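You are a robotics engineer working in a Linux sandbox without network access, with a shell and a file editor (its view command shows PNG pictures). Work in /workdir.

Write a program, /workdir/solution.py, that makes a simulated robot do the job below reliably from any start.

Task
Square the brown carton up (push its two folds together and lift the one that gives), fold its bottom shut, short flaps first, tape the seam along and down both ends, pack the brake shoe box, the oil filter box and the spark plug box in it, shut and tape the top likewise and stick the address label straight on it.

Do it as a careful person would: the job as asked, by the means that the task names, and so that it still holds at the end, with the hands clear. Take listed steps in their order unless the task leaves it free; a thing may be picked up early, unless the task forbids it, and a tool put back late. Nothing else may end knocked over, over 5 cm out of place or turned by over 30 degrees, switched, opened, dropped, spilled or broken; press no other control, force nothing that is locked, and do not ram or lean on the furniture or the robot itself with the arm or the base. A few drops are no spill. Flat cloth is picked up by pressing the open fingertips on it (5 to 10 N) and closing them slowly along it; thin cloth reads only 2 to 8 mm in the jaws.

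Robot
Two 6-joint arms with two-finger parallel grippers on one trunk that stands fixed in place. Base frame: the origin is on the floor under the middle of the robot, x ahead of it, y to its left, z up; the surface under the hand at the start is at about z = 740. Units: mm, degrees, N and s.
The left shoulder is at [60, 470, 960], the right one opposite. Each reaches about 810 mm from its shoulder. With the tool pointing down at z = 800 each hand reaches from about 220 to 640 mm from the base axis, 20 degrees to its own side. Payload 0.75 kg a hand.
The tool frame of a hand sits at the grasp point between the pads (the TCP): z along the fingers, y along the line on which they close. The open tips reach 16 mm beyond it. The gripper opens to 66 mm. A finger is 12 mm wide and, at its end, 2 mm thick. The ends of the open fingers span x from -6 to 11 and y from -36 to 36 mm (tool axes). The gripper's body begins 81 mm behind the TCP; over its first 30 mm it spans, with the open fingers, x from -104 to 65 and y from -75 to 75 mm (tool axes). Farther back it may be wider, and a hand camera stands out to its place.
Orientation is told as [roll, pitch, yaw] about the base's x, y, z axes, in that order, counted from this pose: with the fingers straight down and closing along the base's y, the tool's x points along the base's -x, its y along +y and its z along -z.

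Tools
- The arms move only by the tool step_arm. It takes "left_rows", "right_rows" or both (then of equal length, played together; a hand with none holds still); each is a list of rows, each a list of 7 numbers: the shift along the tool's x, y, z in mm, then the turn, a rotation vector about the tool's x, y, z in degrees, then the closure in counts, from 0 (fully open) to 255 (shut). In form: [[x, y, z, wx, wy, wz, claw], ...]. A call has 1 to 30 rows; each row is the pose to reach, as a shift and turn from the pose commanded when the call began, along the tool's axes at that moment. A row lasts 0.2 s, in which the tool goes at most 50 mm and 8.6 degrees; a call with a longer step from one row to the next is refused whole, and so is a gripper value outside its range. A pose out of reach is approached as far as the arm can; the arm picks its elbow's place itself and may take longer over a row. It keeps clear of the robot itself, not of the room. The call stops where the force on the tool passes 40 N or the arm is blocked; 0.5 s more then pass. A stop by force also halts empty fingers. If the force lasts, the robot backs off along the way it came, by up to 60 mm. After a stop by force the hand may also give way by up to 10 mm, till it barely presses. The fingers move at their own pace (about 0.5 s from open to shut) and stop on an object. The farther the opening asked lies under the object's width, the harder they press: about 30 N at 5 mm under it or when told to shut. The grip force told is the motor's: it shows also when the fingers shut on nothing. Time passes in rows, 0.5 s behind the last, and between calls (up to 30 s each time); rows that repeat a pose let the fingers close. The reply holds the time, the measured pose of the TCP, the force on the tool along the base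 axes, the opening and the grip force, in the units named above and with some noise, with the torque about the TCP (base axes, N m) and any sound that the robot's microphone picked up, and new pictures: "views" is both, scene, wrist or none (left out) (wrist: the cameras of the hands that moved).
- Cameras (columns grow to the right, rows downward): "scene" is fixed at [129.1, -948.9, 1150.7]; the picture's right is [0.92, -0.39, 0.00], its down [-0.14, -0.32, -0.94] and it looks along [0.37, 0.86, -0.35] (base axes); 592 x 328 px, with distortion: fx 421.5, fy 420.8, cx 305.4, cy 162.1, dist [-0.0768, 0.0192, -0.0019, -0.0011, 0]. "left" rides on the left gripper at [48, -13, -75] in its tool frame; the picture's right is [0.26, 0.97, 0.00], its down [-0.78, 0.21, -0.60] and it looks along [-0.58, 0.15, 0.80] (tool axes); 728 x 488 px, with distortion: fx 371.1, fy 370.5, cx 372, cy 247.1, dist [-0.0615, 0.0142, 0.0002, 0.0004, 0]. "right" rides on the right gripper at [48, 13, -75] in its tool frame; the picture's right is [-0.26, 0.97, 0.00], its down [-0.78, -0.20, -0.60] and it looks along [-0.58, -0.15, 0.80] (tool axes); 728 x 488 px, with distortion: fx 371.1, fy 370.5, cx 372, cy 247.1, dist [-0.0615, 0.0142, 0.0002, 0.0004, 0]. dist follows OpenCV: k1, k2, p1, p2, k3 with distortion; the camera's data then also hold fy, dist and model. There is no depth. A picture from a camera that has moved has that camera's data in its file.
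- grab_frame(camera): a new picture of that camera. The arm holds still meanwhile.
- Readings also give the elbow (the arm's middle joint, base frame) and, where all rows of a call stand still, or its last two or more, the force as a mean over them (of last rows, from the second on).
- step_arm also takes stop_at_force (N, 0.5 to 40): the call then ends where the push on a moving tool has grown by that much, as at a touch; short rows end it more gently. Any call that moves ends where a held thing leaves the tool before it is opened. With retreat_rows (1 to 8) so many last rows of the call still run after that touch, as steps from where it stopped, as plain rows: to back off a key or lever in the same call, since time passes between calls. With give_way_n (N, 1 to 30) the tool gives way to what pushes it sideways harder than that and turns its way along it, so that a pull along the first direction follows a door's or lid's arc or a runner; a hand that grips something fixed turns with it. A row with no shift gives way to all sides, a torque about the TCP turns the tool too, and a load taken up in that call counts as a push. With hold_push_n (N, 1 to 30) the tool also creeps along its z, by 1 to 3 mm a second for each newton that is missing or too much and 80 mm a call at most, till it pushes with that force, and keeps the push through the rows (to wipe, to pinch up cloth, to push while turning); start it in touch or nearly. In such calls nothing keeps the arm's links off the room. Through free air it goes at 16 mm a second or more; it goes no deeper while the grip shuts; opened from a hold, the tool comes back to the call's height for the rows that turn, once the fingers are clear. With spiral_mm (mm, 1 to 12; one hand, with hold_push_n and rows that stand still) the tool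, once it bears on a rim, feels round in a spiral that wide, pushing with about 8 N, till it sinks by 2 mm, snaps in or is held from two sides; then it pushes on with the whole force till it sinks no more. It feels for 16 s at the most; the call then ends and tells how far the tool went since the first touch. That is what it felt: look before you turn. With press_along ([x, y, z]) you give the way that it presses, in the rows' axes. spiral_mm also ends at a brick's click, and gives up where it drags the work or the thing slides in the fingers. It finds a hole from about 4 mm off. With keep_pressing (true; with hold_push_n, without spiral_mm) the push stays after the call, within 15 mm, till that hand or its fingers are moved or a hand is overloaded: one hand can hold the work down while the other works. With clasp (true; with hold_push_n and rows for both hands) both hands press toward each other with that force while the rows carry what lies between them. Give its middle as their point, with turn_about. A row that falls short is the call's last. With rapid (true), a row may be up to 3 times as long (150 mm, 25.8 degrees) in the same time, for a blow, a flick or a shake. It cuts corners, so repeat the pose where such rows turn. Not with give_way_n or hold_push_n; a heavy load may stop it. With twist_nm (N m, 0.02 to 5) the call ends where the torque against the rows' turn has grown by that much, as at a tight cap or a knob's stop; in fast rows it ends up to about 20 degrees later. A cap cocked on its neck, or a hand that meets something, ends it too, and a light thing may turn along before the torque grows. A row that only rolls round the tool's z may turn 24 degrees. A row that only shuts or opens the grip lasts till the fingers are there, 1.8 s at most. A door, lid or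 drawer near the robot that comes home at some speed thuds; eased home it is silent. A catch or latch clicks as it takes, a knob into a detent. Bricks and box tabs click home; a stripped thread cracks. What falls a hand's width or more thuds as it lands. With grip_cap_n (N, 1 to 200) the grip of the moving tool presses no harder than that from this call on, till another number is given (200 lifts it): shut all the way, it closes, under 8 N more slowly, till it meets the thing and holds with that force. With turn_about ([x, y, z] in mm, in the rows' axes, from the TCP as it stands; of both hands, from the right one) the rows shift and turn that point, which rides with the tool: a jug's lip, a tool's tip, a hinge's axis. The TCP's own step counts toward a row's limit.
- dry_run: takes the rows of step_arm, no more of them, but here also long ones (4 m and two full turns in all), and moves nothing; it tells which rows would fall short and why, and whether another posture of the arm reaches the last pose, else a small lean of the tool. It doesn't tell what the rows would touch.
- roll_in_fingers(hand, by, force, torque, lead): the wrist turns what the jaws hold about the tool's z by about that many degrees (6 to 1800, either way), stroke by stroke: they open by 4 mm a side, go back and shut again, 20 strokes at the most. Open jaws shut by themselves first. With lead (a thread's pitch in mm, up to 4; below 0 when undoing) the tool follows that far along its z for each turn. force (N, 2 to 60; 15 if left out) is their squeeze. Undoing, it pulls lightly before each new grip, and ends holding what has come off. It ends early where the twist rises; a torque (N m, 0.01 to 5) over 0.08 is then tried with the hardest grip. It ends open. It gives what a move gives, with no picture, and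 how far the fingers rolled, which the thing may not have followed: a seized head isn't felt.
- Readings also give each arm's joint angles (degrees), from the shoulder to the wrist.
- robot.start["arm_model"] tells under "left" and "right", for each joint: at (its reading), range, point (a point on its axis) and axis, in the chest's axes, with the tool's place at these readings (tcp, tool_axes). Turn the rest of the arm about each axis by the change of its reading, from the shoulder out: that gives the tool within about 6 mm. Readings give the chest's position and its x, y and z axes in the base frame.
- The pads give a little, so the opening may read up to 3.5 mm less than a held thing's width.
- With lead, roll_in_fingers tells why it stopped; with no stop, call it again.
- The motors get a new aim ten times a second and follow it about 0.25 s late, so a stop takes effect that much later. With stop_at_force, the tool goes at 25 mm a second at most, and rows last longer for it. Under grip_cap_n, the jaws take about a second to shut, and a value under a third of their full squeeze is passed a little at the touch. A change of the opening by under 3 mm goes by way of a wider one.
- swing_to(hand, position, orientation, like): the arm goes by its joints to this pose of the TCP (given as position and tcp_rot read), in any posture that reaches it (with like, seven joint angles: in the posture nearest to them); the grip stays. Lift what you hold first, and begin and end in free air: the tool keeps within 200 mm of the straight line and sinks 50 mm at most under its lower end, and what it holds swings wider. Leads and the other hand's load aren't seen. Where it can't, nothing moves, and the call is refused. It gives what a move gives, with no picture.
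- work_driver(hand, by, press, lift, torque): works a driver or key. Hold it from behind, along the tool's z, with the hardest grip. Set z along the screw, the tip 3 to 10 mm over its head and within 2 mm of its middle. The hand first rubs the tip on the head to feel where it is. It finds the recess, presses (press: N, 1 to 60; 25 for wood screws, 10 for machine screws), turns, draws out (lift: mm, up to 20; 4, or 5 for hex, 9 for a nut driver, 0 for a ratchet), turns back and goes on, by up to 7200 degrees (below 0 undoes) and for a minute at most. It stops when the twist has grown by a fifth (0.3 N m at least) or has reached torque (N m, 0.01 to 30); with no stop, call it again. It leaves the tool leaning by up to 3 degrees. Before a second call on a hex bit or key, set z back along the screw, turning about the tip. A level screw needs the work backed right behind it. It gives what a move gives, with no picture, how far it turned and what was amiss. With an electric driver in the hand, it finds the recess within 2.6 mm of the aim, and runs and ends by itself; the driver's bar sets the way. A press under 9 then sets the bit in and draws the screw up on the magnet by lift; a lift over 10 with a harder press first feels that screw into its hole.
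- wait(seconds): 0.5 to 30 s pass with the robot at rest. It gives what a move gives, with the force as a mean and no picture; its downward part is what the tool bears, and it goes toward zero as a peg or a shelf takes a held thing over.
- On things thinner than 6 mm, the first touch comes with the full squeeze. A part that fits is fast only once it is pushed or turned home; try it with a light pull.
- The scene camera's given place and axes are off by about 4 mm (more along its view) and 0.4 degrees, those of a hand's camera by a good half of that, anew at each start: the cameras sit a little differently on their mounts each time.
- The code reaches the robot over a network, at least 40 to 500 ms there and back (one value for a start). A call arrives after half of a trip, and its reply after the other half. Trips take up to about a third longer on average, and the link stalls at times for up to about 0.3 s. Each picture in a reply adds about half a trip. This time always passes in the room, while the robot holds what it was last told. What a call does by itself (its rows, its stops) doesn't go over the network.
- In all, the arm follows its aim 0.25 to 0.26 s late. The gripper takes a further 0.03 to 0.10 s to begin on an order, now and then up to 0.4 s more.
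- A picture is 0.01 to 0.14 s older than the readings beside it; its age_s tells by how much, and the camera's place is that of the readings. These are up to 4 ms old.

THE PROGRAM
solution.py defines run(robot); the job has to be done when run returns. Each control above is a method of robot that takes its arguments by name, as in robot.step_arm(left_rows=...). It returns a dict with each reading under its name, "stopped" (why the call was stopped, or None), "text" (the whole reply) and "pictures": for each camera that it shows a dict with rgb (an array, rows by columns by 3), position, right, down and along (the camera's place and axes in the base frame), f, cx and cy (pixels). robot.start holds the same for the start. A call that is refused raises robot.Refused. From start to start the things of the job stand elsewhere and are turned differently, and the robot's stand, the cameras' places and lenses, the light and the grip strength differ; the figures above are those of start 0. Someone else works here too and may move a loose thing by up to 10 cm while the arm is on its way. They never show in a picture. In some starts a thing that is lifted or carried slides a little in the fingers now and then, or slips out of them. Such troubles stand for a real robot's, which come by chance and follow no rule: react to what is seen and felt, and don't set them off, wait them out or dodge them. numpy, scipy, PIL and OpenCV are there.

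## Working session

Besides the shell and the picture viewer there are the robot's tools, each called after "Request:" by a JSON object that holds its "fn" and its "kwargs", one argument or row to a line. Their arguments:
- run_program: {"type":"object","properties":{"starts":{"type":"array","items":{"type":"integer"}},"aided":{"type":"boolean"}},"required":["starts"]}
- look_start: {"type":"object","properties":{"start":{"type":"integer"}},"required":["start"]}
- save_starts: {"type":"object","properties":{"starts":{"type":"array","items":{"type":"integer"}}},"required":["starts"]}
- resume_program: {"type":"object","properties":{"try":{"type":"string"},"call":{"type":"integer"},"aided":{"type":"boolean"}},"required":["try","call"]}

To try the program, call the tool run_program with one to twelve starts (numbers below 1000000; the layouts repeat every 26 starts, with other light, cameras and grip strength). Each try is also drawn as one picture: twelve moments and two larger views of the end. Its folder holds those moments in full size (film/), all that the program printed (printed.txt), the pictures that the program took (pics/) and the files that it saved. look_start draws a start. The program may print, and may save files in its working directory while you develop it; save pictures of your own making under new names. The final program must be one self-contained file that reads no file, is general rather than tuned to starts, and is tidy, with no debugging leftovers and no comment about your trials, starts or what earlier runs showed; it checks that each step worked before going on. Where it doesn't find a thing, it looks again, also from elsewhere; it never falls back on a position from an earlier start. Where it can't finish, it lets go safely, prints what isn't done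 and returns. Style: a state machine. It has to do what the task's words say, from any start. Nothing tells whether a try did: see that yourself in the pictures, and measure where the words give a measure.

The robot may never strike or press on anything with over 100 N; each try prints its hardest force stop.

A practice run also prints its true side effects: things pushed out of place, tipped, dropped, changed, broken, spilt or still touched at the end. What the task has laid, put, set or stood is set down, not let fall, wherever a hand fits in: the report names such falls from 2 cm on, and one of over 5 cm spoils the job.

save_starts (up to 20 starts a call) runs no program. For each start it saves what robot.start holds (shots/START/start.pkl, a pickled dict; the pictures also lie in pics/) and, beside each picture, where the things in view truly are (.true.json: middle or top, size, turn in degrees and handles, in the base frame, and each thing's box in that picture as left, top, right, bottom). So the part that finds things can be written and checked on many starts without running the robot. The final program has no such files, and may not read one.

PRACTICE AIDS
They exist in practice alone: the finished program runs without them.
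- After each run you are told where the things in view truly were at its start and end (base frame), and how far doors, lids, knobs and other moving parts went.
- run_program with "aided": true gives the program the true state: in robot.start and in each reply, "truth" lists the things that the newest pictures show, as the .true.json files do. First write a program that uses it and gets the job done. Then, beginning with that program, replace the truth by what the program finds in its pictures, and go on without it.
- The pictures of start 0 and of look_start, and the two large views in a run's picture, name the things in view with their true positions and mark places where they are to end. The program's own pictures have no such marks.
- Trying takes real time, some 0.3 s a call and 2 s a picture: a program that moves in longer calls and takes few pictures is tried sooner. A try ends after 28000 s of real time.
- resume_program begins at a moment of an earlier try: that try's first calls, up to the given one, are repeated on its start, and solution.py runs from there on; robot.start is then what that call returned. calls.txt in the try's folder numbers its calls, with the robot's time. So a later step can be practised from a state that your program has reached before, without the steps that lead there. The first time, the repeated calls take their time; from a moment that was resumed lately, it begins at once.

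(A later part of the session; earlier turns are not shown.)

Request:
{"fn": "run_program", "kwargs": {
  "starts": [52,65,53,69,73,75,54,71],
  "aided": true
}}

```text
start 52: the program ran to its end; ended at 1423 s after 519 calls; force stops 0; side effects: none; picture: runs/062_start52/film.png
truly, at the start (base frame, mm): brown carton middle [451.0, -229.0, 742.0], turned -75.0 degrees; brake shoe box middle [408.0, 72.0, 757.0], turned 19.0 degrees; brown carton inside top [408.0, -240.0, 818.0], turned -75.0 degrees; oil filter box middle [293.0, -15.0, 760.0], turned 180.0 degrees; spark plug box middle [275.0, 156.0, 752.0], turned 144.0 degrees; address label middle [529.0, 9.0, 815.0], turned -81.0 degrees; brown carton back wall middle [489.0, -374.0, 751.0], turned to 178.0 degrees (shut 90.0, open 0.0); brown carton back bottom flap middle [403.0, -397.0, 751.0], turned to 0.0 degrees (shut 90.0, open 0.0); brown carton front bottom flap middle [365.0, -252.0, 742.0], turned to 0.0 degrees (shut 90.0, open 0.0); brown carton left wall middle [442.0, -195.0, 748.0], turned to 2.0 degrees (shut 90.0, open 0.0); brown carton left bottom flap middle [360.0, -217.0, 748.0], turned to 0.0 degrees (shut 90.0, open 0.0); brown carton right wall middle [498.0, -408.0, 744.0], turned to 2.0 degrees (shut 90.0, open 0.0); brown carton right bottom flap middle [416.0, -430.0, 744.0], turned to -0.0 degrees (shut 90.0, open 0.0); brown carton back top flap middle [575.0, -352.0, 751.0], turned to 0.0 degrees (shut 90.0, open 0.0); brown carton front top flap middle [537.0, -207.0, 742.0], turned to 0.0 degrees (shut 90.0, open 0.0); brown carton left top flap middle [525.0, -174.0, 748.0], turned to 0.0 degrees (shut 90.0, open 0.0)
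truly, at the end (base frame, mm): brown carton middle [259.0, -34.0, 792.0], turned 71.0 degrees; address label middle [529.0, 9.0, 815.0], turned -81.0 degrees; red tape gun middle [435.0, -659.0, 769.0], turned 32.0 degrees; brown carton left wall middle [297.0, -164.0, 792.0], turned to 88.7 degrees (shut 90.0, open 0.0); brown carton left top flap middle [309.0, -127.0, 839.0], turned to 89.9 degrees (shut 90.0, open 0.0); brown carton back top flap middle [370.0, -68.0, 843.0], turned to 90.1 degrees (shut 90.0, open 0.0)
truly, parts that move: brown carton back wall turns from 90 (shut) to 0 (open) degrees: 178 at the start, 45 to 178 on the way, 91.3 at the end; brown carton back bottom flap turns from 90 (shut) to 0 (open) degrees: 0 at the start, -1.5 to 90.3 on the way, 90 at the end; brown carton front bottom flap turns from 90 (shut) to 0 (open) degrees: 0 at the start, -1.6 to 90.3 on the way, 90 at the end; brown carton left wall turns from 90 (shut) to 0 (open) degrees: 2 at the start, 2 to 135 on the way, 88.7 at the end; brown carton left bottom flap turns from 90 (shut) to 0 (open) degrees: 0 at the start, 0 to 166.8 on the way, 89.7 at the end; brown carton right wall turns from 90 (shut) to 0 (open) degrees: 2 at the start, 2 to 135 on the way, 88.7 at the end; brown carton right bottom flap turns from 90 (shut) to 0 (open) degrees: -0 at the start, -0 to 164.1 on the way, 89.7 at the end; brown carton back top flap turns from 90 (shut) to 0 (open) degrees: 0 at the start, -73.4 to 90.3 on the way, 90.1 at the end
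flip: the carton could not be lifted where it stood
turn: there is no way to slide the carton to its place
turn: there is no way to slide the carton to its place
turn: there is no way to slide the carton to its place
Not done: shutting and taping the top, sticking the label on straight

start 65: the program ran to its end; ended at 1851 s after 642 calls; force stops 0; side effects: pk label feed tipped; picture: runs/062_start65/film.png
truly, at the start (base frame, mm): brake shoe box middle [358.0, 152.0, 757.0], turned -7.0 degrees; brown carton inside top [216.0, -184.0, 818.0], turned -74.0 degrees; oil filter box middle [288.0, 294.0, 760.0], turned 88.0 degrees; spark plug box middle [385.0, 19.0, 752.0], turned 100.0 degrees; address label middle [474.0, 61.0, 815.0], turned -94.0 degrees; label feeder middle [500.0, 59.0, 777.0], turned -94.0 degrees; brown carton back top flap middle [385.0, -291.0, 751.0], turned to 0.0 degrees (shut 90.0, open 0.0); brown carton back wall middle [300.0, -315.0, 751.0], turned to 178.0 degrees (shut 90.0, open 0.0); brown carton front top flap middle [344.0, -147.0, 742.0], turned to 0.0 degrees (shut 90.0, open 0.0); brown carton left top flap middle [331.0, -114.0, 748.0], turned to 0.0 degrees (shut 90.0, open 0.0); brown carton back bottom flap middle [215.0, -340.0, 751.0], turned to 0.0 degrees (shut 90.0, open 0.0); brown carton left wall middle [249.0, -138.0, 748.0], turned to 2.0 degrees (shut 90.0, open 0.0); leaflet middle [706.0, -226.0, 873.0], turned -91.0 degrees; brown carton left bottom flap middle [167.0, -161.0, 748.0], turned to 0.0 degrees (shut 90.0, open 0.0); red tape gun middle [436.0, -565.0, 769.0], turned -8.0 degrees
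truly, at the end (base frame, mm): brown carton middle [477.0, -196.0, 792.0], turned -110.0 degrees; address label middle [295.0, 69.0, 740.0], turned -95.0 degrees; brown carton right top flap middle [378.0, -239.0, 839.0], turned to 89.7 degrees (shut 90.0, open 0.0); red tape gun middle [424.0, -565.0, 769.0], turned -8.0 degrees; brown carton right wall middle [365.0, -275.0, 792.0], turned to 88.7 degrees (shut 90.0, open 0.0); brown carton front top flap middle [441.0, -182.0, 843.0], turned to 90.0 degrees (shut 90.0, open 0.0); brown carton back top flap middle [368.0, -158.0, 843.0], turned to 89.8 degrees (shut 90.0, open 0.0); brown carton back wall middle [332.0, -145.0, 792.0], turned to 91.3 degrees (shut 90.0, open 0.0); brown carton left top flap middle [431.0, -101.0, 839.0], turned to 89.7 degrees (shut 90.0, open 0.0)
truly, parts that move: brown carton back top flap turns from 90 (shut) to 0 (open) degrees: 0 at the start, -77.8 to 90.2 on the way, 89.8 at the end; brown carton back wall turns from 90 (shut) to 0 (open) degrees: 178 at the start, 45 to 178 on the way, 91.3 at the end; brown carton front top flap turns from 90 (shut) to 0 (open) degrees: 0 at the start, -76.2 to 90.3 on the way, 90 at the end; brown carton left top flap turns from 90 (shut) to 0 (open) degrees: 0 at the start, 0 to 158.8 on the way, 89.7 at the end; brown carton back bottom flap turns from 90 (shut) to 0 (open) degrees: 0 at the start, -1.4 to 90.3 on the way, 90 at the end; brown carton left wall turns from 90 (shut) to 0 (open) degrees: 2 at the start, 2 to 135 on the way, 88.7 at the end; brown carton left bottom flap turns from 90 (shut) to 0 (open) degrees: 0 at the start, 0 to 166.4 on the way, 89.7 at the end; brown carton front bottom flap turns from 90 (shut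) to 0 (open) degrees: 0 at the start, -5.2 to 90.3 on the way, 90 at the end
tape: the tape gun does not reach the seam
take_label: the label feeder is not to be seen
take_label: the label feeder is not to be seen
take_label: the label feeder is not to be seen
Not done: sticking the label on straight

start 53: the program ran to its end; ended at 698 s after 294 calls; force stops 0; side effects: none; picture: runs/062_start53/film.png
truly, at the start (base frame, mm): brown carton middle [496.0, -253.0, 742.0], turned -109.0 degrees; brake shoe box middle [485.0, 39.0, 757.0], turned 107.0 degrees; brown carton inside top [454.0, -238.0, 818.0], turned -109.0 degrees; oil filter box middle [580.0, 181.0, 760.0], turned 10.0 degrees; spark plug box middle [405.0, -64.0, 752.0], turned 8.0 degrees; address label middle [585.0, -22.0, 815.0], turned -96.0 degrees; brown carton back bottom flap middle [362.0, -365.0, 751.0], turned to 0.0 degrees (shut 90.0, open 0.0); brown carton front bottom flap middle [412.0, -223.0, 742.0], turned to 0.0 degrees (shut 90.0, open 0.0); brown carton left bottom flap middle [427.0, -191.0, 748.0], turned to 0.0 degrees (shut 90.0, open 0.0); brown carton back wall middle [446.0, -394.0, 751.0], turned to 178.0 degrees (shut 90.0, open 0.0); brown carton left wall middle [507.0, -220.0, 748.0], turned to 2.0 degrees (shut 90.0, open 0.0); brown carton back top flap middle [530.0, -424.0, 751.0], turned to 0.0 degrees (shut 90.0, open 0.0); brown carton front top flap middle [580.0, -282.0, 742.0], turned to 0.0 degrees (shut 90.0, open 0.0); brown carton left top flap middle [588.0, -248.0, 748.0], turned to 0.0 degrees (shut 90.0, open 0.0); label feeder middle [611.0, -24.0, 777.0], turned -96.0 degrees
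truly, at the end (base frame, mm): brown carton middle [450.0, -226.0, 742.0], turned -103.0 degrees; brake shoe box middle [388.0, 287.0, 757.0], turned 0.0 degrees; brown carton inside top [406.0, -216.0, 819.0], turned -103.0 degrees; oil filter box middle [580.0, 181.0, 760.0], turned 10.0 degrees; spark plug box middle [548.0, 288.0, 752.0], turned -1.0 degrees; address label middle [585.0, -22.0, 815.0], turned -96.0 degrees; brown carton back bottom flap middle [330.0, -352.0, 751.0], turned to 0.0 degrees (shut 90.0, open 0.0); brown carton back wall middle [416.0, -372.0, 751.0], turned to 178.0 degrees (shut 90.0, open 0.0); brown carton back top flap middle [503.0, -392.0, 751.0], turned to 0.4 degrees (shut 90.0, open 0.0); red tape gun middle [513.0, -665.0, 769.0], turned 18.0 degrees; brown carton front bottom flap middle [363.0, -206.0, 742.0], turned to -0.0 degrees (shut 90.0, open 0.0); brown carton left bottom flap middle [375.0, -173.0, 748.0], turned to 0.4 degrees (shut 90.0, open 0.0); brown carton left wall middle [458.0, -192.0, 748.0], turned to 2.0 degrees (shut 90.0, open 0.0); brown carton front top flap middle [536.0, -246.0, 742.0], turned to 0.1 degrees (shut 90.0, open 0.0); brown carton left top flap middle [540.0, -211.0, 748.0], turned to 0.0 degrees (shut 90.0, open 0.0)
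truly, parts that move: brown carton back bottom flap turns from 90 (shut) to 0 (open) degrees: 0 at the start, 0 to 0 on the way, 0 at the end; brown carton front bottom flap turns from 90 (shut) to 0 (open) degrees: 0 at the start, -0.1 to 0.1 on the way, -0 at the end; brown carton left bottom flap turns from 90 (shut) to 0 (open) degrees: 0 at the start, 0 to 0.5 on the way, 0.4 at the end; brown carton back wall turns from 90 (shut) to 0 (open) degrees: 178 at the start, 178 to 178 on the way, 178 at the end; brown carton left wall turns from 90 (shut) to 0 (open) degrees: 2 at the start, 2 to 2 on the way, 2 at the end; brown carton back top flap turns from 90 (shut) to 0 (open) degrees: 0 at the start, 0 to 0.6 on the way, 0.4 at the end; brown carton front top flap turns from 90 (shut) to 0 (open) degrees: 0 at the start, 0 to 0.1 on the way, 0.1 at the end; brown carton left top flap turns from 90 (shut) to 0 (open) degrees: 0 at the start, 0 to 0 on the way, 0 at the end
survey: the pictures do not agree
square: the arms find no way to do it
square: the arms find no way to do it
square: the arms find no way to do it
Not done: squaring the carton up, shutting and taping the bottom, packing the brake shoe box, packing the oil filter box, packing the spark plug box, shutting and taping the top, sticking the label on straight

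start 69: the program ran to its end; ended at 1796 s after 601 calls; force stops 3, the hardest at 40 N; side effects: pk label feed tipped; pk label is still touched; pk label does not stay where it was left; picture: runs/062_start69/film.png
truly, at the start (base frame, mm): brown carton middle [417.0, -198.0, 742.0], turned -105.0 degrees; brake shoe box middle [275.0, 75.0, 757.0], turned 0.0 degrees; brown carton inside top [374.0, -186.0, 818.0], turned -105.0 degrees; oil filter box middle [291.0, 206.0, 760.0], turned 67.0 degrees; spark plug box middle [259.0, -6.0, 752.0], turned 167.0 degrees; address label middle [445.0, 70.0, 815.0], turned -90.0 degrees; label feeder middle [471.0, 70.0, 777.0], turned -90.0 degrees; brown carton left bottom flap middle [345.0, -142.0, 748.0], turned to 0.0 degrees (shut 90.0, open 0.0); brown carton front bottom flap middle [332.0, -175.0, 742.0], turned to 0.0 degrees (shut 90.0, open 0.0); brown carton left wall middle [427.0, -164.0, 748.0], turned to 2.0 degrees (shut 90.0, open 0.0); brown carton back bottom flap middle [292.0, -319.0, 751.0], turned to 0.0 degrees (shut 90.0, open 0.0); brown carton back wall middle [378.0, -343.0, 751.0], turned to 178.0 degrees (shut 90.0, open 0.0); brown carton left top flap middle [509.0, -187.0, 748.0], turned to 0.0 degrees (shut 90.0, open 0.0); brown carton front top flap middle [503.0, -222.0, 742.0], turned to 0.0 degrees (shut 90.0, open 0.0); brown carton back top flap middle [463.0, -366.0, 751.0], turned to 0.0 degrees (shut 90.0, open 0.0)
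truly, at the end (base frame, mm): brown carton middle [474.0, -179.0, 792.0], turned -109.0 degrees; address label middle [333.0, 500.0, 970.0], turned -180.0 degrees; red tape gun middle [355.0, -583.0, 769.0], turned 10.0 degrees; brown carton right top flap middle [376.0, -225.0, 839.0], turned to 89.7 degrees (shut 90.0, open 0.0); brown carton right wall middle [365.0, -262.0, 792.0], turned to 88.1 degrees (shut 90.0, open 0.0); brown carton front top flap middle [438.0, -166.0, 843.0], turned to 89.9 degrees (shut 90.0, open 0.0); brown carton back top flap middle [364.0, -146.0, 843.0], turned to 89.5 degrees (shut 90.0, open 0.0); brown carton back wall middle [327.0, -133.0, 792.0], turned to 91.9 degrees (shut 90.0, open 0.0); brown carton left top flap middle [426.0, -87.0, 839.0], turned to 89.7 degrees (shut 90.0, open 0.0)
truly, parts that move: brown carton left bottom flap turns from 90 (shut) to 0 (open) degrees: 0 at the start, 0 to 155.6 on the way, 89.7 at the end; brown carton front bottom flap turns from 90 (shut) to 0 (open) degrees: 0 at the start, -3.3 to 90.3 on the way, 90 at the end; brown carton left wall turns from 90 (shut) to 0 (open) degrees: 2 at the start, 2 to 135 on the way, 88.1 at the end; brown carton back bottom flap turns from 90 (shut) to 0 (open) degrees: 0 at the start, -2 to 90.3 on the way, 90 at the end; brown carton back wall turns from 90 (shut) to 0 (open) degrees: 178 at the start, 45 to 178 on the way, 91.9 at the end; brown carton left top flap turns from 90 (shut) to 0 (open) degrees: 0 at the start, 0 to 158.7 on the way, 89.7 at the end; brown carton front top flap turns from 90 (shut) to 0 (open) degrees: 0 at the start, -77.1 to 90.3 on the way, 89.9 at the end; brown carton back top flap turns from 90 (shut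) to 0 (open) degrees: 0 at the start, -76.7 to 89.7 on the way, 89.5 at the end
take_label: stopped in row 16 (left hand): the force on the tool passed its limit at 40 N (the readings are from after the stop); the commanded pose is now the measured one
take_label: stopped in row 17 (left hand): the held thing left the tool; the commanded pose is now the measured one
take_label: stopped in row 22 (left hand): the force on the tool passed its limit at 40 N (the readings are from after the stop); the commanded pose is now the measured one
Not done: sticking the label on straight

start 73: the program ran to its end; ended at 238 s after 116 calls; force stops 0; side effects: none; picture: runs/062_start73/film.png
truly, at the start (base frame, mm): brown carton middle [386.0, -258.0, 742.0], turned 3.0 degrees; brake shoe box middle [367.0, 164.0, 757.0], turned 86.0 degrees; brown carton inside top [388.0, -302.0, 818.0], turned 3.0 degrees; oil filter box middle [456.0, 120.0, 760.0], turned 29.0 degrees; spark plug box middle [417.0, -15.0, 752.0], turned -70.0 degrees; address label middle [568.0, -4.0, 815.0], turned -71.0 degrees; brown carton left bottom flap middle [355.0, -344.0, 748.0], turned to 0.0 degrees (shut 90.0, open 0.0); brown carton left wall middle [350.0, -260.0, 748.0], turned to 2.0 degrees (shut 90.0, open 0.0); brown carton front bottom flap middle [391.0, -346.0, 742.0], turned to 0.0 degrees (shut 90.0, open 0.0); brown carton left top flap middle [346.0, -175.0, 748.0], turned to 0.0 degrees (shut 90.0, open 0.0); brown carton front top flap middle [381.0, -169.0, 742.0], turned to 0.0 degrees (shut 90.0, open 0.0); brown carton back bottom flap middle [540.0, -338.0, 751.0], turned to 0.0 degrees (shut 90.0, open 0.0); brown carton back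 wall middle [535.0, -249.0, 751.0], turned to 178.0 degrees (shut 90.0, open 0.0); brown carton back top flap middle [530.0, -160.0, 751.0], turned to 0.0 degrees (shut 90.0, open 0.0); red tape gun middle [492.0, -532.0, 769.0], turned -3.0 degrees; brown carton right top flap middle [565.0, -162.0, 744.0], turned to -0.0 degrees (shut 90.0, open 0.0)
truly, at the end (base frame, mm): brown carton middle [386.0, -258.0, 742.0], turned 3.0 degrees; brake shoe box middle [373.0, 285.0, 757.0], turned 0.0 degrees; brown carton inside top [388.0, -302.0, 818.0], turned 3.0 degrees; oil filter box middle [533.0, 263.0, 760.0], turned -1.0 degrees; spark plug box middle [493.0, 163.0, 752.0], turned -31.0 degrees; address label middle [568.0, -4.0, 815.0], turned -71.0 degrees; brown carton left bottom flap middle [355.0, -344.0, 748.0], turned to 0.0 degrees (shut 90.0, open 0.0); brown carton front bottom flap middle [391.0, -346.0, 742.0], turned to 0.0 degrees (shut 90.0, open 0.0); red tape gun middle [492.0, -532.0, 769.0], turned -3.0 degrees; brown carton left wall middle [350.0, -260.0, 748.0], turned to 2.0 degrees (shut 90.0, open 0.0); brown carton back bottom flap middle [540.0, -338.0, 751.0], turned to 0.0 degrees (shut 90.0, open 0.0); brown carton left top flap middle [346.0, -175.0, 748.0], turned to 0.0 degrees (shut 90.0, open 0.0); brown carton back wall middle [535.0, -249.0, 751.0], turned to 178.0 degrees (shut 90.0, open 0.0); brown carton front top flap middle [381.0, -169.0, 742.0], turned to 0.0 degrees (shut 90.0, open 0.0)
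truly, parts that move: brown carton left bottom flap turns from 90 (shut) to 0 (open) degrees: 0 at the start, 0 to 0 on the way, 0 at the end; brown carton left wall turns from 90 (shut) to 0 (open) degrees: 2 at the start, 2 to 2 on the way, 2 at the end; brown carton front bottom flap turns from 90 (shut) to 0 (open) degrees: 0 at the start, 0 to 0 on the way, 0 at the end; brown carton left top flap turns from 90 (shut) to 0 (open) degrees: 0 at the start, 0 to 0 on the way, 0 at the end; brown carton front top flap turns from 90 (shut) to 0 (open) degrees: 0 at the start, 0 to 0 on the way, 0 at the end; brown carton back bottom flap turns from 90 (shut) to 0 (open) degrees: 0 at the start, 0 to 0 on the way, 0 at the end; brown carton back wall turns from 90 (shut) to 0 (open) degrees: 178 at the start, 178 to 178 on the way, 178 at the end; brown carton back top flap turns from 90 (shut) to 0 (open) degrees: 0 at the start, 0 to 0 on the way, 0 at the end
square: there is no place where the arms can work on the carton
square: there is no place where the arms can work on the carton
square: there is no place where the arms can work on the carton
Not done: squaring the carton up, shutting and taping the bottom, packing the brake shoe box, packing the oil filter box, packing the spark plug box, shutting and taping the top, sticking the label on straight

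start 75: the program ran to its end; ended at 664 s after 239 calls; force stops 0; side effects: none; picture: runs/062_start75/film.png
truly, at the start (base frame, mm): brake shoe box middle [260.0, 291.0, 757.0], turned 149.0 degrees; brown carton inside top [243.0, -236.0, 818.0], turned -70.0 degrees; oil filter box middle [365.0, 51.0, 760.0], turned 113.0 degrees; spark plug box middle [280.0, -35.0, 752.0], turned 0.0 degrees; address label middle [489.0, 48.0, 815.0], turned -90.0 degrees; brown carton back top flap middle [419.0, -332.0, 751.0], turned to 0.0 degrees (shut 90.0, open 0.0); brown carton back wall middle [336.0, -362.0, 751.0], turned to 178.0 degrees (shut 90.0, open 0.0); brown carton front top flap middle [368.0, -191.0, 742.0], turned to 0.0 degrees (shut 90.0, open 0.0); brown carton left top flap middle [353.0, -159.0, 748.0], turned to 0.0 degrees (shut 90.0, open 0.0); brown carton right top flap middle [427.0, -366.0, 744.0], turned to -0.0 degrees (shut 90.0, open 0.0); brown carton right wall middle [348.0, -395.0, 744.0], turned to 2.0 degrees (shut 90.0, open 0.0); label feeder middle [515.0, 48.0, 777.0], turned -90.0 degrees; brown carton left wall middle [273.0, -188.0, 748.0], turned to 2.0 degrees (shut 90.0, open 0.0); brown carton back bottom flap middle [252.0, -392.0, 751.0], turned to 0.0 degrees (shut 90.0, open 0.0); brown carton front bottom flap middle [201.0, -251.0, 742.0], turned to 0.0 degrees (shut 90.0, open 0.0); brown carton right bottom flap middle [268.0, -424.0, 744.0], turned to -0.0 degrees (shut 90.0, open 0.0)
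truly, at the end (base frame, mm): brown carton middle [294.0, -130.0, 866.0], turned -114.0 degrees; brake shoe box middle [260.0, 291.0, 757.0], turned 149.0 degrees; brown carton inside top [364.0, -161.0, 911.0], turned -114.0 degrees; oil filter box middle [429.0, 264.0, 760.0], turned -151.0 degrees; address label middle [489.0, 48.0, 815.0], turned -90.0 degrees; brown carton right wall middle [318.0, -266.0, 866.0], turned to 87.5 degrees (shut 90.0, open 0.0); brown carton right bottom flap middle [334.0, -232.0, 913.0], turned to 90.0 degrees (shut 90.0, open 0.0); red tape gun middle [377.0, -609.0, 769.0], turned -10.0 degrees; brown carton back bottom flap middle [397.0, -182.0, 917.0], turned to 90.1 degrees (shut 90.0, open 0.0); brown carton right top flap middle [318.0, -266.0, 782.0], turned to 0.0 degrees (shut 90.0, open 0.0); brown carton back wall middle [432.0, -198.0, 866.0], turned to 92.5 degrees (shut 90.0, open 0.0); brown carton front bottom flap middle [329.0, -146.0, 917.0], turned to 90.3 degrees (shut 90.0, open 0.0); brown carton back top flap middle [432.0, -198.0, 778.0], turned to -0.1 degrees (shut 90.0, open 0.0); brown carton left bottom flap middle [391.0, -96.0, 913.0], turned to 90.3 degrees (shut 90.0, open 0.0); brown carton front top flap middle [295.0, -131.0, 778.0], turned to 1.6 degrees (shut 90.0, open 0.0)
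truly, parts that move: brown carton back top flap turns from 90 (shut) to 0 (open) degrees: 0 at the start, -0.1 to 4.7 on the way, -0.1 at the end; brown carton back wall turns from 90 (shut) to 0 (open) degrees: 178 at the start, 45 to 178 on the way, 92.5 at the end; brown carton front top flap turns from 90 (shut) to 0 (open) degrees: 0 at the start, -2.1 to 3 on the way, 1.6 at the end; brown carton left top flap turns from 90 (shut) to 0 (open) degrees: 0 at the start, 0 to 0 on the way, 0 at the end; brown carton right top flap turns from 90 (shut) to 0 (open) degrees: -0 at the start, -0 to 0.1 on the way, 0 at the end; brown carton right wall turns from 90 (shut) to 0 (open) degrees: 2 at the start, 2 to 135 on the way, 87.5 at the end; brown carton left wall turns from 90 (shut) to 0 (open) degrees: 2 at the start, 2 to 135 on the way, 87.5 at the end; brown carton back bottom flap turns from 90 (shut) to 0 (open) degrees: 0 at the start, -1.4 to 90.3 on the way, 90.1 at the end
tape: the strip of tape is not complete
tape: the left arm does not reach [414. -83. 959.]
tape: the strip of tape is not complete
Not done: shutting and taping the bottom, packing the brake shoe box, packing the oil filter box, packing the spark plug box, shutting and taping the top, sticking the label on straight

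start 54: the program ran to its end; ended at 555 s after 222 calls; force stops 0; side effects: none; picture: runs/062_start54/film.png
truly, at the start (base frame, mm): brown carton middle [340.0, -125.0, 742.0], turned -90.0 degrees; brake shoe box middle [421.0, 254.0, 757.0], turned -86.0 degrees; brown carton inside top [295.0, -125.0, 818.0], turned -90.0 degrees; oil filter box middle [210.0, 121.0, 760.0], turned 74.0 degrees; spark plug box middle [336.0, 25.0, 752.0], turned -151.0 degrees; address label middle [445.0, 120.0, 815.0], turned -90.0 degrees; red tape gun middle [364.0, -526.0, 769.0], turned 10.0 degrees; label feeder middle [471.0, 120.0, 777.0], turned -90.0 degrees; brown carton right top flap middle [425.0, -310.0, 744.0], turned to -0.0 degrees (shut 90.0, open 0.0); brown carton right wall middle [340.0, -310.0, 744.0], turned to 2.0 degrees (shut 90.0, open 0.0); brown carton back top flap middle [429.0, -275.0, 751.0], turned to 0.0 degrees (shut 90.0, open 0.0); brown carton back wall middle [340.0, -275.0, 751.0], turned to 178.0 degrees (shut 90.0, open 0.0); brown carton back bottom flap middle [251.0, -275.0, 751.0], turned to 0.0 degrees (shut 90.0, open 0.0); brown carton left wall middle [340.0, -90.0, 748.0], turned to 2.0 degrees (shut 90.0, open 0.0); brown carton left bottom flap middle [255.0, -90.0, 748.0], turned to 0.0 degrees (shut 90.0, open 0.0); brown carton left top flap middle [425.0, -90.0, 748.0], turned to 0.0 degrees (shut 90.0, open 0.0)
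truly, at the end (base frame, mm): brake shoe box middle [421.0, 254.0, 757.0], turned -86.0 degrees; brown carton inside top [283.0, -127.0, 818.0], turned -87.0 degrees; oil filter box middle [295.0, 269.0, 760.0], turned 0.0 degrees; spark plug box middle [338.0, 391.0, 752.0], turned 180.0 degrees; address label middle [445.0, 120.0, 815.0], turned -90.0 degrees; red tape gun middle [364.0, -526.0, 769.0], turned 10.0 degrees; brown carton right wall middle [339.0, -309.0, 745.0], turned to 2.5 degrees (shut 90.0, open 0.0); brown carton back wall middle [336.0, -274.0, 752.0], turned to 177.5 degrees (shut 90.0, open 0.0); brown carton right top flap middle [423.0, -304.0, 745.0], turned to 0.4 degrees (shut 90.0, open 0.0); brown carton back bottom flap middle [248.0, -279.0, 752.0], turned to 0.0 degrees (shut 90.0, open 0.0); brown carton back top flap middle [425.0, -269.0, 752.0], turned to 0.0 degrees (shut 90.0, open 0.0)
truly, parts that move: brown carton right top flap turns from 90 (shut) to 0 (open) degrees: -0 at the start, -0 to 0.4 on the way, 0.4 at the end; brown carton right wall turns from 90 (shut) to 0 (open) degrees: 2 at the start, 2 to 16.5 on the way, 2.5 at the end; brown carton back top flap turns from 90 (shut) to 0 (open) degrees: 0 at the start, 0 to 0 on the way, 0 at the end; brown carton back wall turns from 90 (shut) to 0 (open) degrees: 178 at the start, 161.7 to 178 on the way, 177.5 at the end; brown carton back bottom flap turns from 90 (shut) to 0 (open) degrees: 0 at the start, 0 to 0 on the way, 0 at the end; brown carton left wall turns from 90 (shut) to 0 (open) degrees: 2 at the start, 2 to 18.3 on the way, 2.5 at the end; brown carton left bottom flap turns from 90 (shut) to 0 (open) degrees: 0 at the start, 0 to 0.3 on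 the way, 0.3 at the end; brown carton left top flap turns from 90 (shut) to 0 (open) degrees: 0 at the start, 0 to 0.2 on the way, 0.2 at the end
make_room: stopped in row 1 (left hand): the held thing left the tool; the commanded pose is now the measured one
square: a pose was out of reach
square: a pose was out of reach
square: a pose was out of reach
Not done: squaring the carton up, shutting and taping the bottom, packing the brake shoe box, packing the oil filter box, packing the spark plug box, shutting and taping the top, sticking the label on straight

start 71: the program ran to its end; ended at 1263 s after 500 calls; force stops 1, the hardest at 40 N; side effects: pk gun is still touched; picture: runs/062_start71/film.png
truly, at the start (base frame, mm): brown carton middle [408.0, -43.0, 742.0], turned -85.0 degrees; brake shoe box middle [401.0, 340.0, 757.0], turned -87.0 degrees; brown carton inside top [364.0, -47.0, 818.0], turned -85.0 degrees; oil filter box middle [269.0, 347.0, 760.0], turned -37.0 degrees; spark plug box middle [337.0, 188.0, 752.0], turned -17.0 degrees; address label middle [489.0, 204.0, 815.0], turned -83.0 degrees; brown carton left bottom flap middle [321.0, -15.0, 748.0], turned to 0.0 degrees (shut 90.0, open 0.0); brown carton front bottom flap middle [320.0, -51.0, 742.0], turned to 0.0 degrees (shut 90.0, open 0.0); brown carton left wall middle [405.0, -8.0, 748.0], turned to 2.0 degrees (shut 90.0, open 0.0); brown carton back bottom flap middle [332.0, -200.0, 751.0], turned to 0.0 degrees (shut 90.0, open 0.0); label feeder middle [515.0, 207.0, 777.0], turned -83.0 degrees; brown carton left top flap middle [490.0, -1.0, 748.0], turned to 0.0 degrees (shut 90.0, open 0.0); brown carton back wall middle [420.0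, -193.0, 751.0], turned to 178.0 degrees (shut 90.0, open 0.0); brown carton front top flap middle [497.0, -36.0, 742.0], turned to 0.0 degrees (shut 90.0, open 0.0); brown carton back top flap middle [509.0, -186.0, 751.0], turned to 0.0 degrees (shut 90.0, open 0.0)
truly, at the end (base frame, mm): brown carton middle [287.0, 10.0, 792.0], turned 71.0 degrees; brake shoe box middle [360.0, -46.0, 763.0], turned 161.0 degrees; oil filter box middle [366.0, 11.0, 766.0], turned -110.0 degrees; spark plug box middle [357.0, -30.0, 791.0], turned 161.0 degrees; address label middle [489.0, 204.0, 815.0], turned -83.0 degrees; red tape gun middle [279.0, -235.0, 1303.0], turned 25.0 degrees; brown carton front top flap middle [316.0, 0.0, 866.0], turned to 53.0 degrees (shut 90.0, open 0.0); brown carton right top flap middle [385.0, 55.0, 841.0], turned to 87.6 degrees (shut 90.0, open 0.0); brown carton back top flap middle [404.0, -30.0, 866.0], turned to 53.0 degrees (shut 90.0, open 0.0); brown carton left top flap middle [335.0, -84.0, 841.0], turned to 87.6 degrees (shut 90.0, open 0.0); brown carton right wall middle [397.0, 91.0, 792.0], turned to 89.4 degrees (shut 90.0, open 0.0); brown carton back wall middle [433.0, -40.0, 792.0], turned to 90.6 degrees (shut 90.0, open 0.0); brown carton right bottom flap middle [385.0, 55.0, 745.0], turned to 89.7 degrees (shut 90.0, open 0.0); brown carton left wall middle [323.0, -120.0, 792.0], turned to 89.4 degrees (shut 90.0, open 0.0); brown carton back bottom flap middle [397.0, -27.0, 742.0], turned to 90.0 degrees (shut 90.0, open 0.0); brown carton left bottom flap middle [335.0, -84.0, 745.0], turned to 89.7 degrees (shut 90.0, open 0.0)
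truly, parts that move: brown carton left bottom flap turns from 90 (shut) to 0 (open) degrees: 0 at the start, 0 to 164.3 on the way, 89.7 at the end; brown carton front bottom flap turns from 90 (shut) to 0 (open) degrees: 0 at the start, -2.3 to 90.3 on the way, 90 at the end; brown carton left wall turns from 90 (shut) to 0 (open) degrees: 2 at the start, 2 to 135 on the way, 89.4 at the end; brown carton back bottom flap turns from 90 (shut) to 0 (open) degrees: 0 at the start, -6.1 to 90.3 on the way, 90 at the end; brown carton left top flap turns from 90 (shut) to 0 (open) degrees: 0 at the start, 0 to 158.3 on the way, 87.6 at the end; brown carton back wall turns from 90 (shut) to 0 (open) degrees: 178 at the start, 45 to 178 on the way, 90.6 at the end; brown carton front top flap turns from 90 (shut) to 0 (open) degrees: 0 at the start, -73.3 to 90.3 on the way, 53 at the end; brown carton back top flap turns from 90 (shut) to 0 (open) degrees: 0 at the start, -72.2 to 90.3 on the way, 53 at the end
fold_short: stopped in row 24 (right hand): the force on the tool passed its limit at 40 N (the readings are from after the stop); the commanded pose is now the measured one
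tape: there is no way to lay the tape gun down
letting go: there is no way to lay the tape gun down
letting go: there is no way to lay the tape gun down
letting go: there is no way to lay the tape gun down
fold_long: something is where the right hand has to go
letting go: there is no way to lay the tape gun down
letting go: there is no way to lay the tape gun down
letting go: there is no way to lay the tape gun down
fold_long: something is where the right hand has to go
letting go: there is no way to lay the tape gun down
letting go: there is no way to lay the tape gun down
letting go: there is no way to lay the tape gun down
fold_long: something is where the right hand has to go
letting go: there is no way to lay the tape gun down
letting go: there is no way to lay the tape gun down
letting go: there is no way to lay the tape gun down
Not done: shutting and taping the top, sticking the label on straight
```

```bash
cd /workdir; ps aux | grep -c 'dry3'; wc -l /tmp/dry_all.txt; grep -E '==|TROUBLE|STOP|CRASH|done|DONE' /tmp/dry_all.txt | cut -c1-170 | head -70
```

```text
4
26 /tmp/dry_all.txt
```

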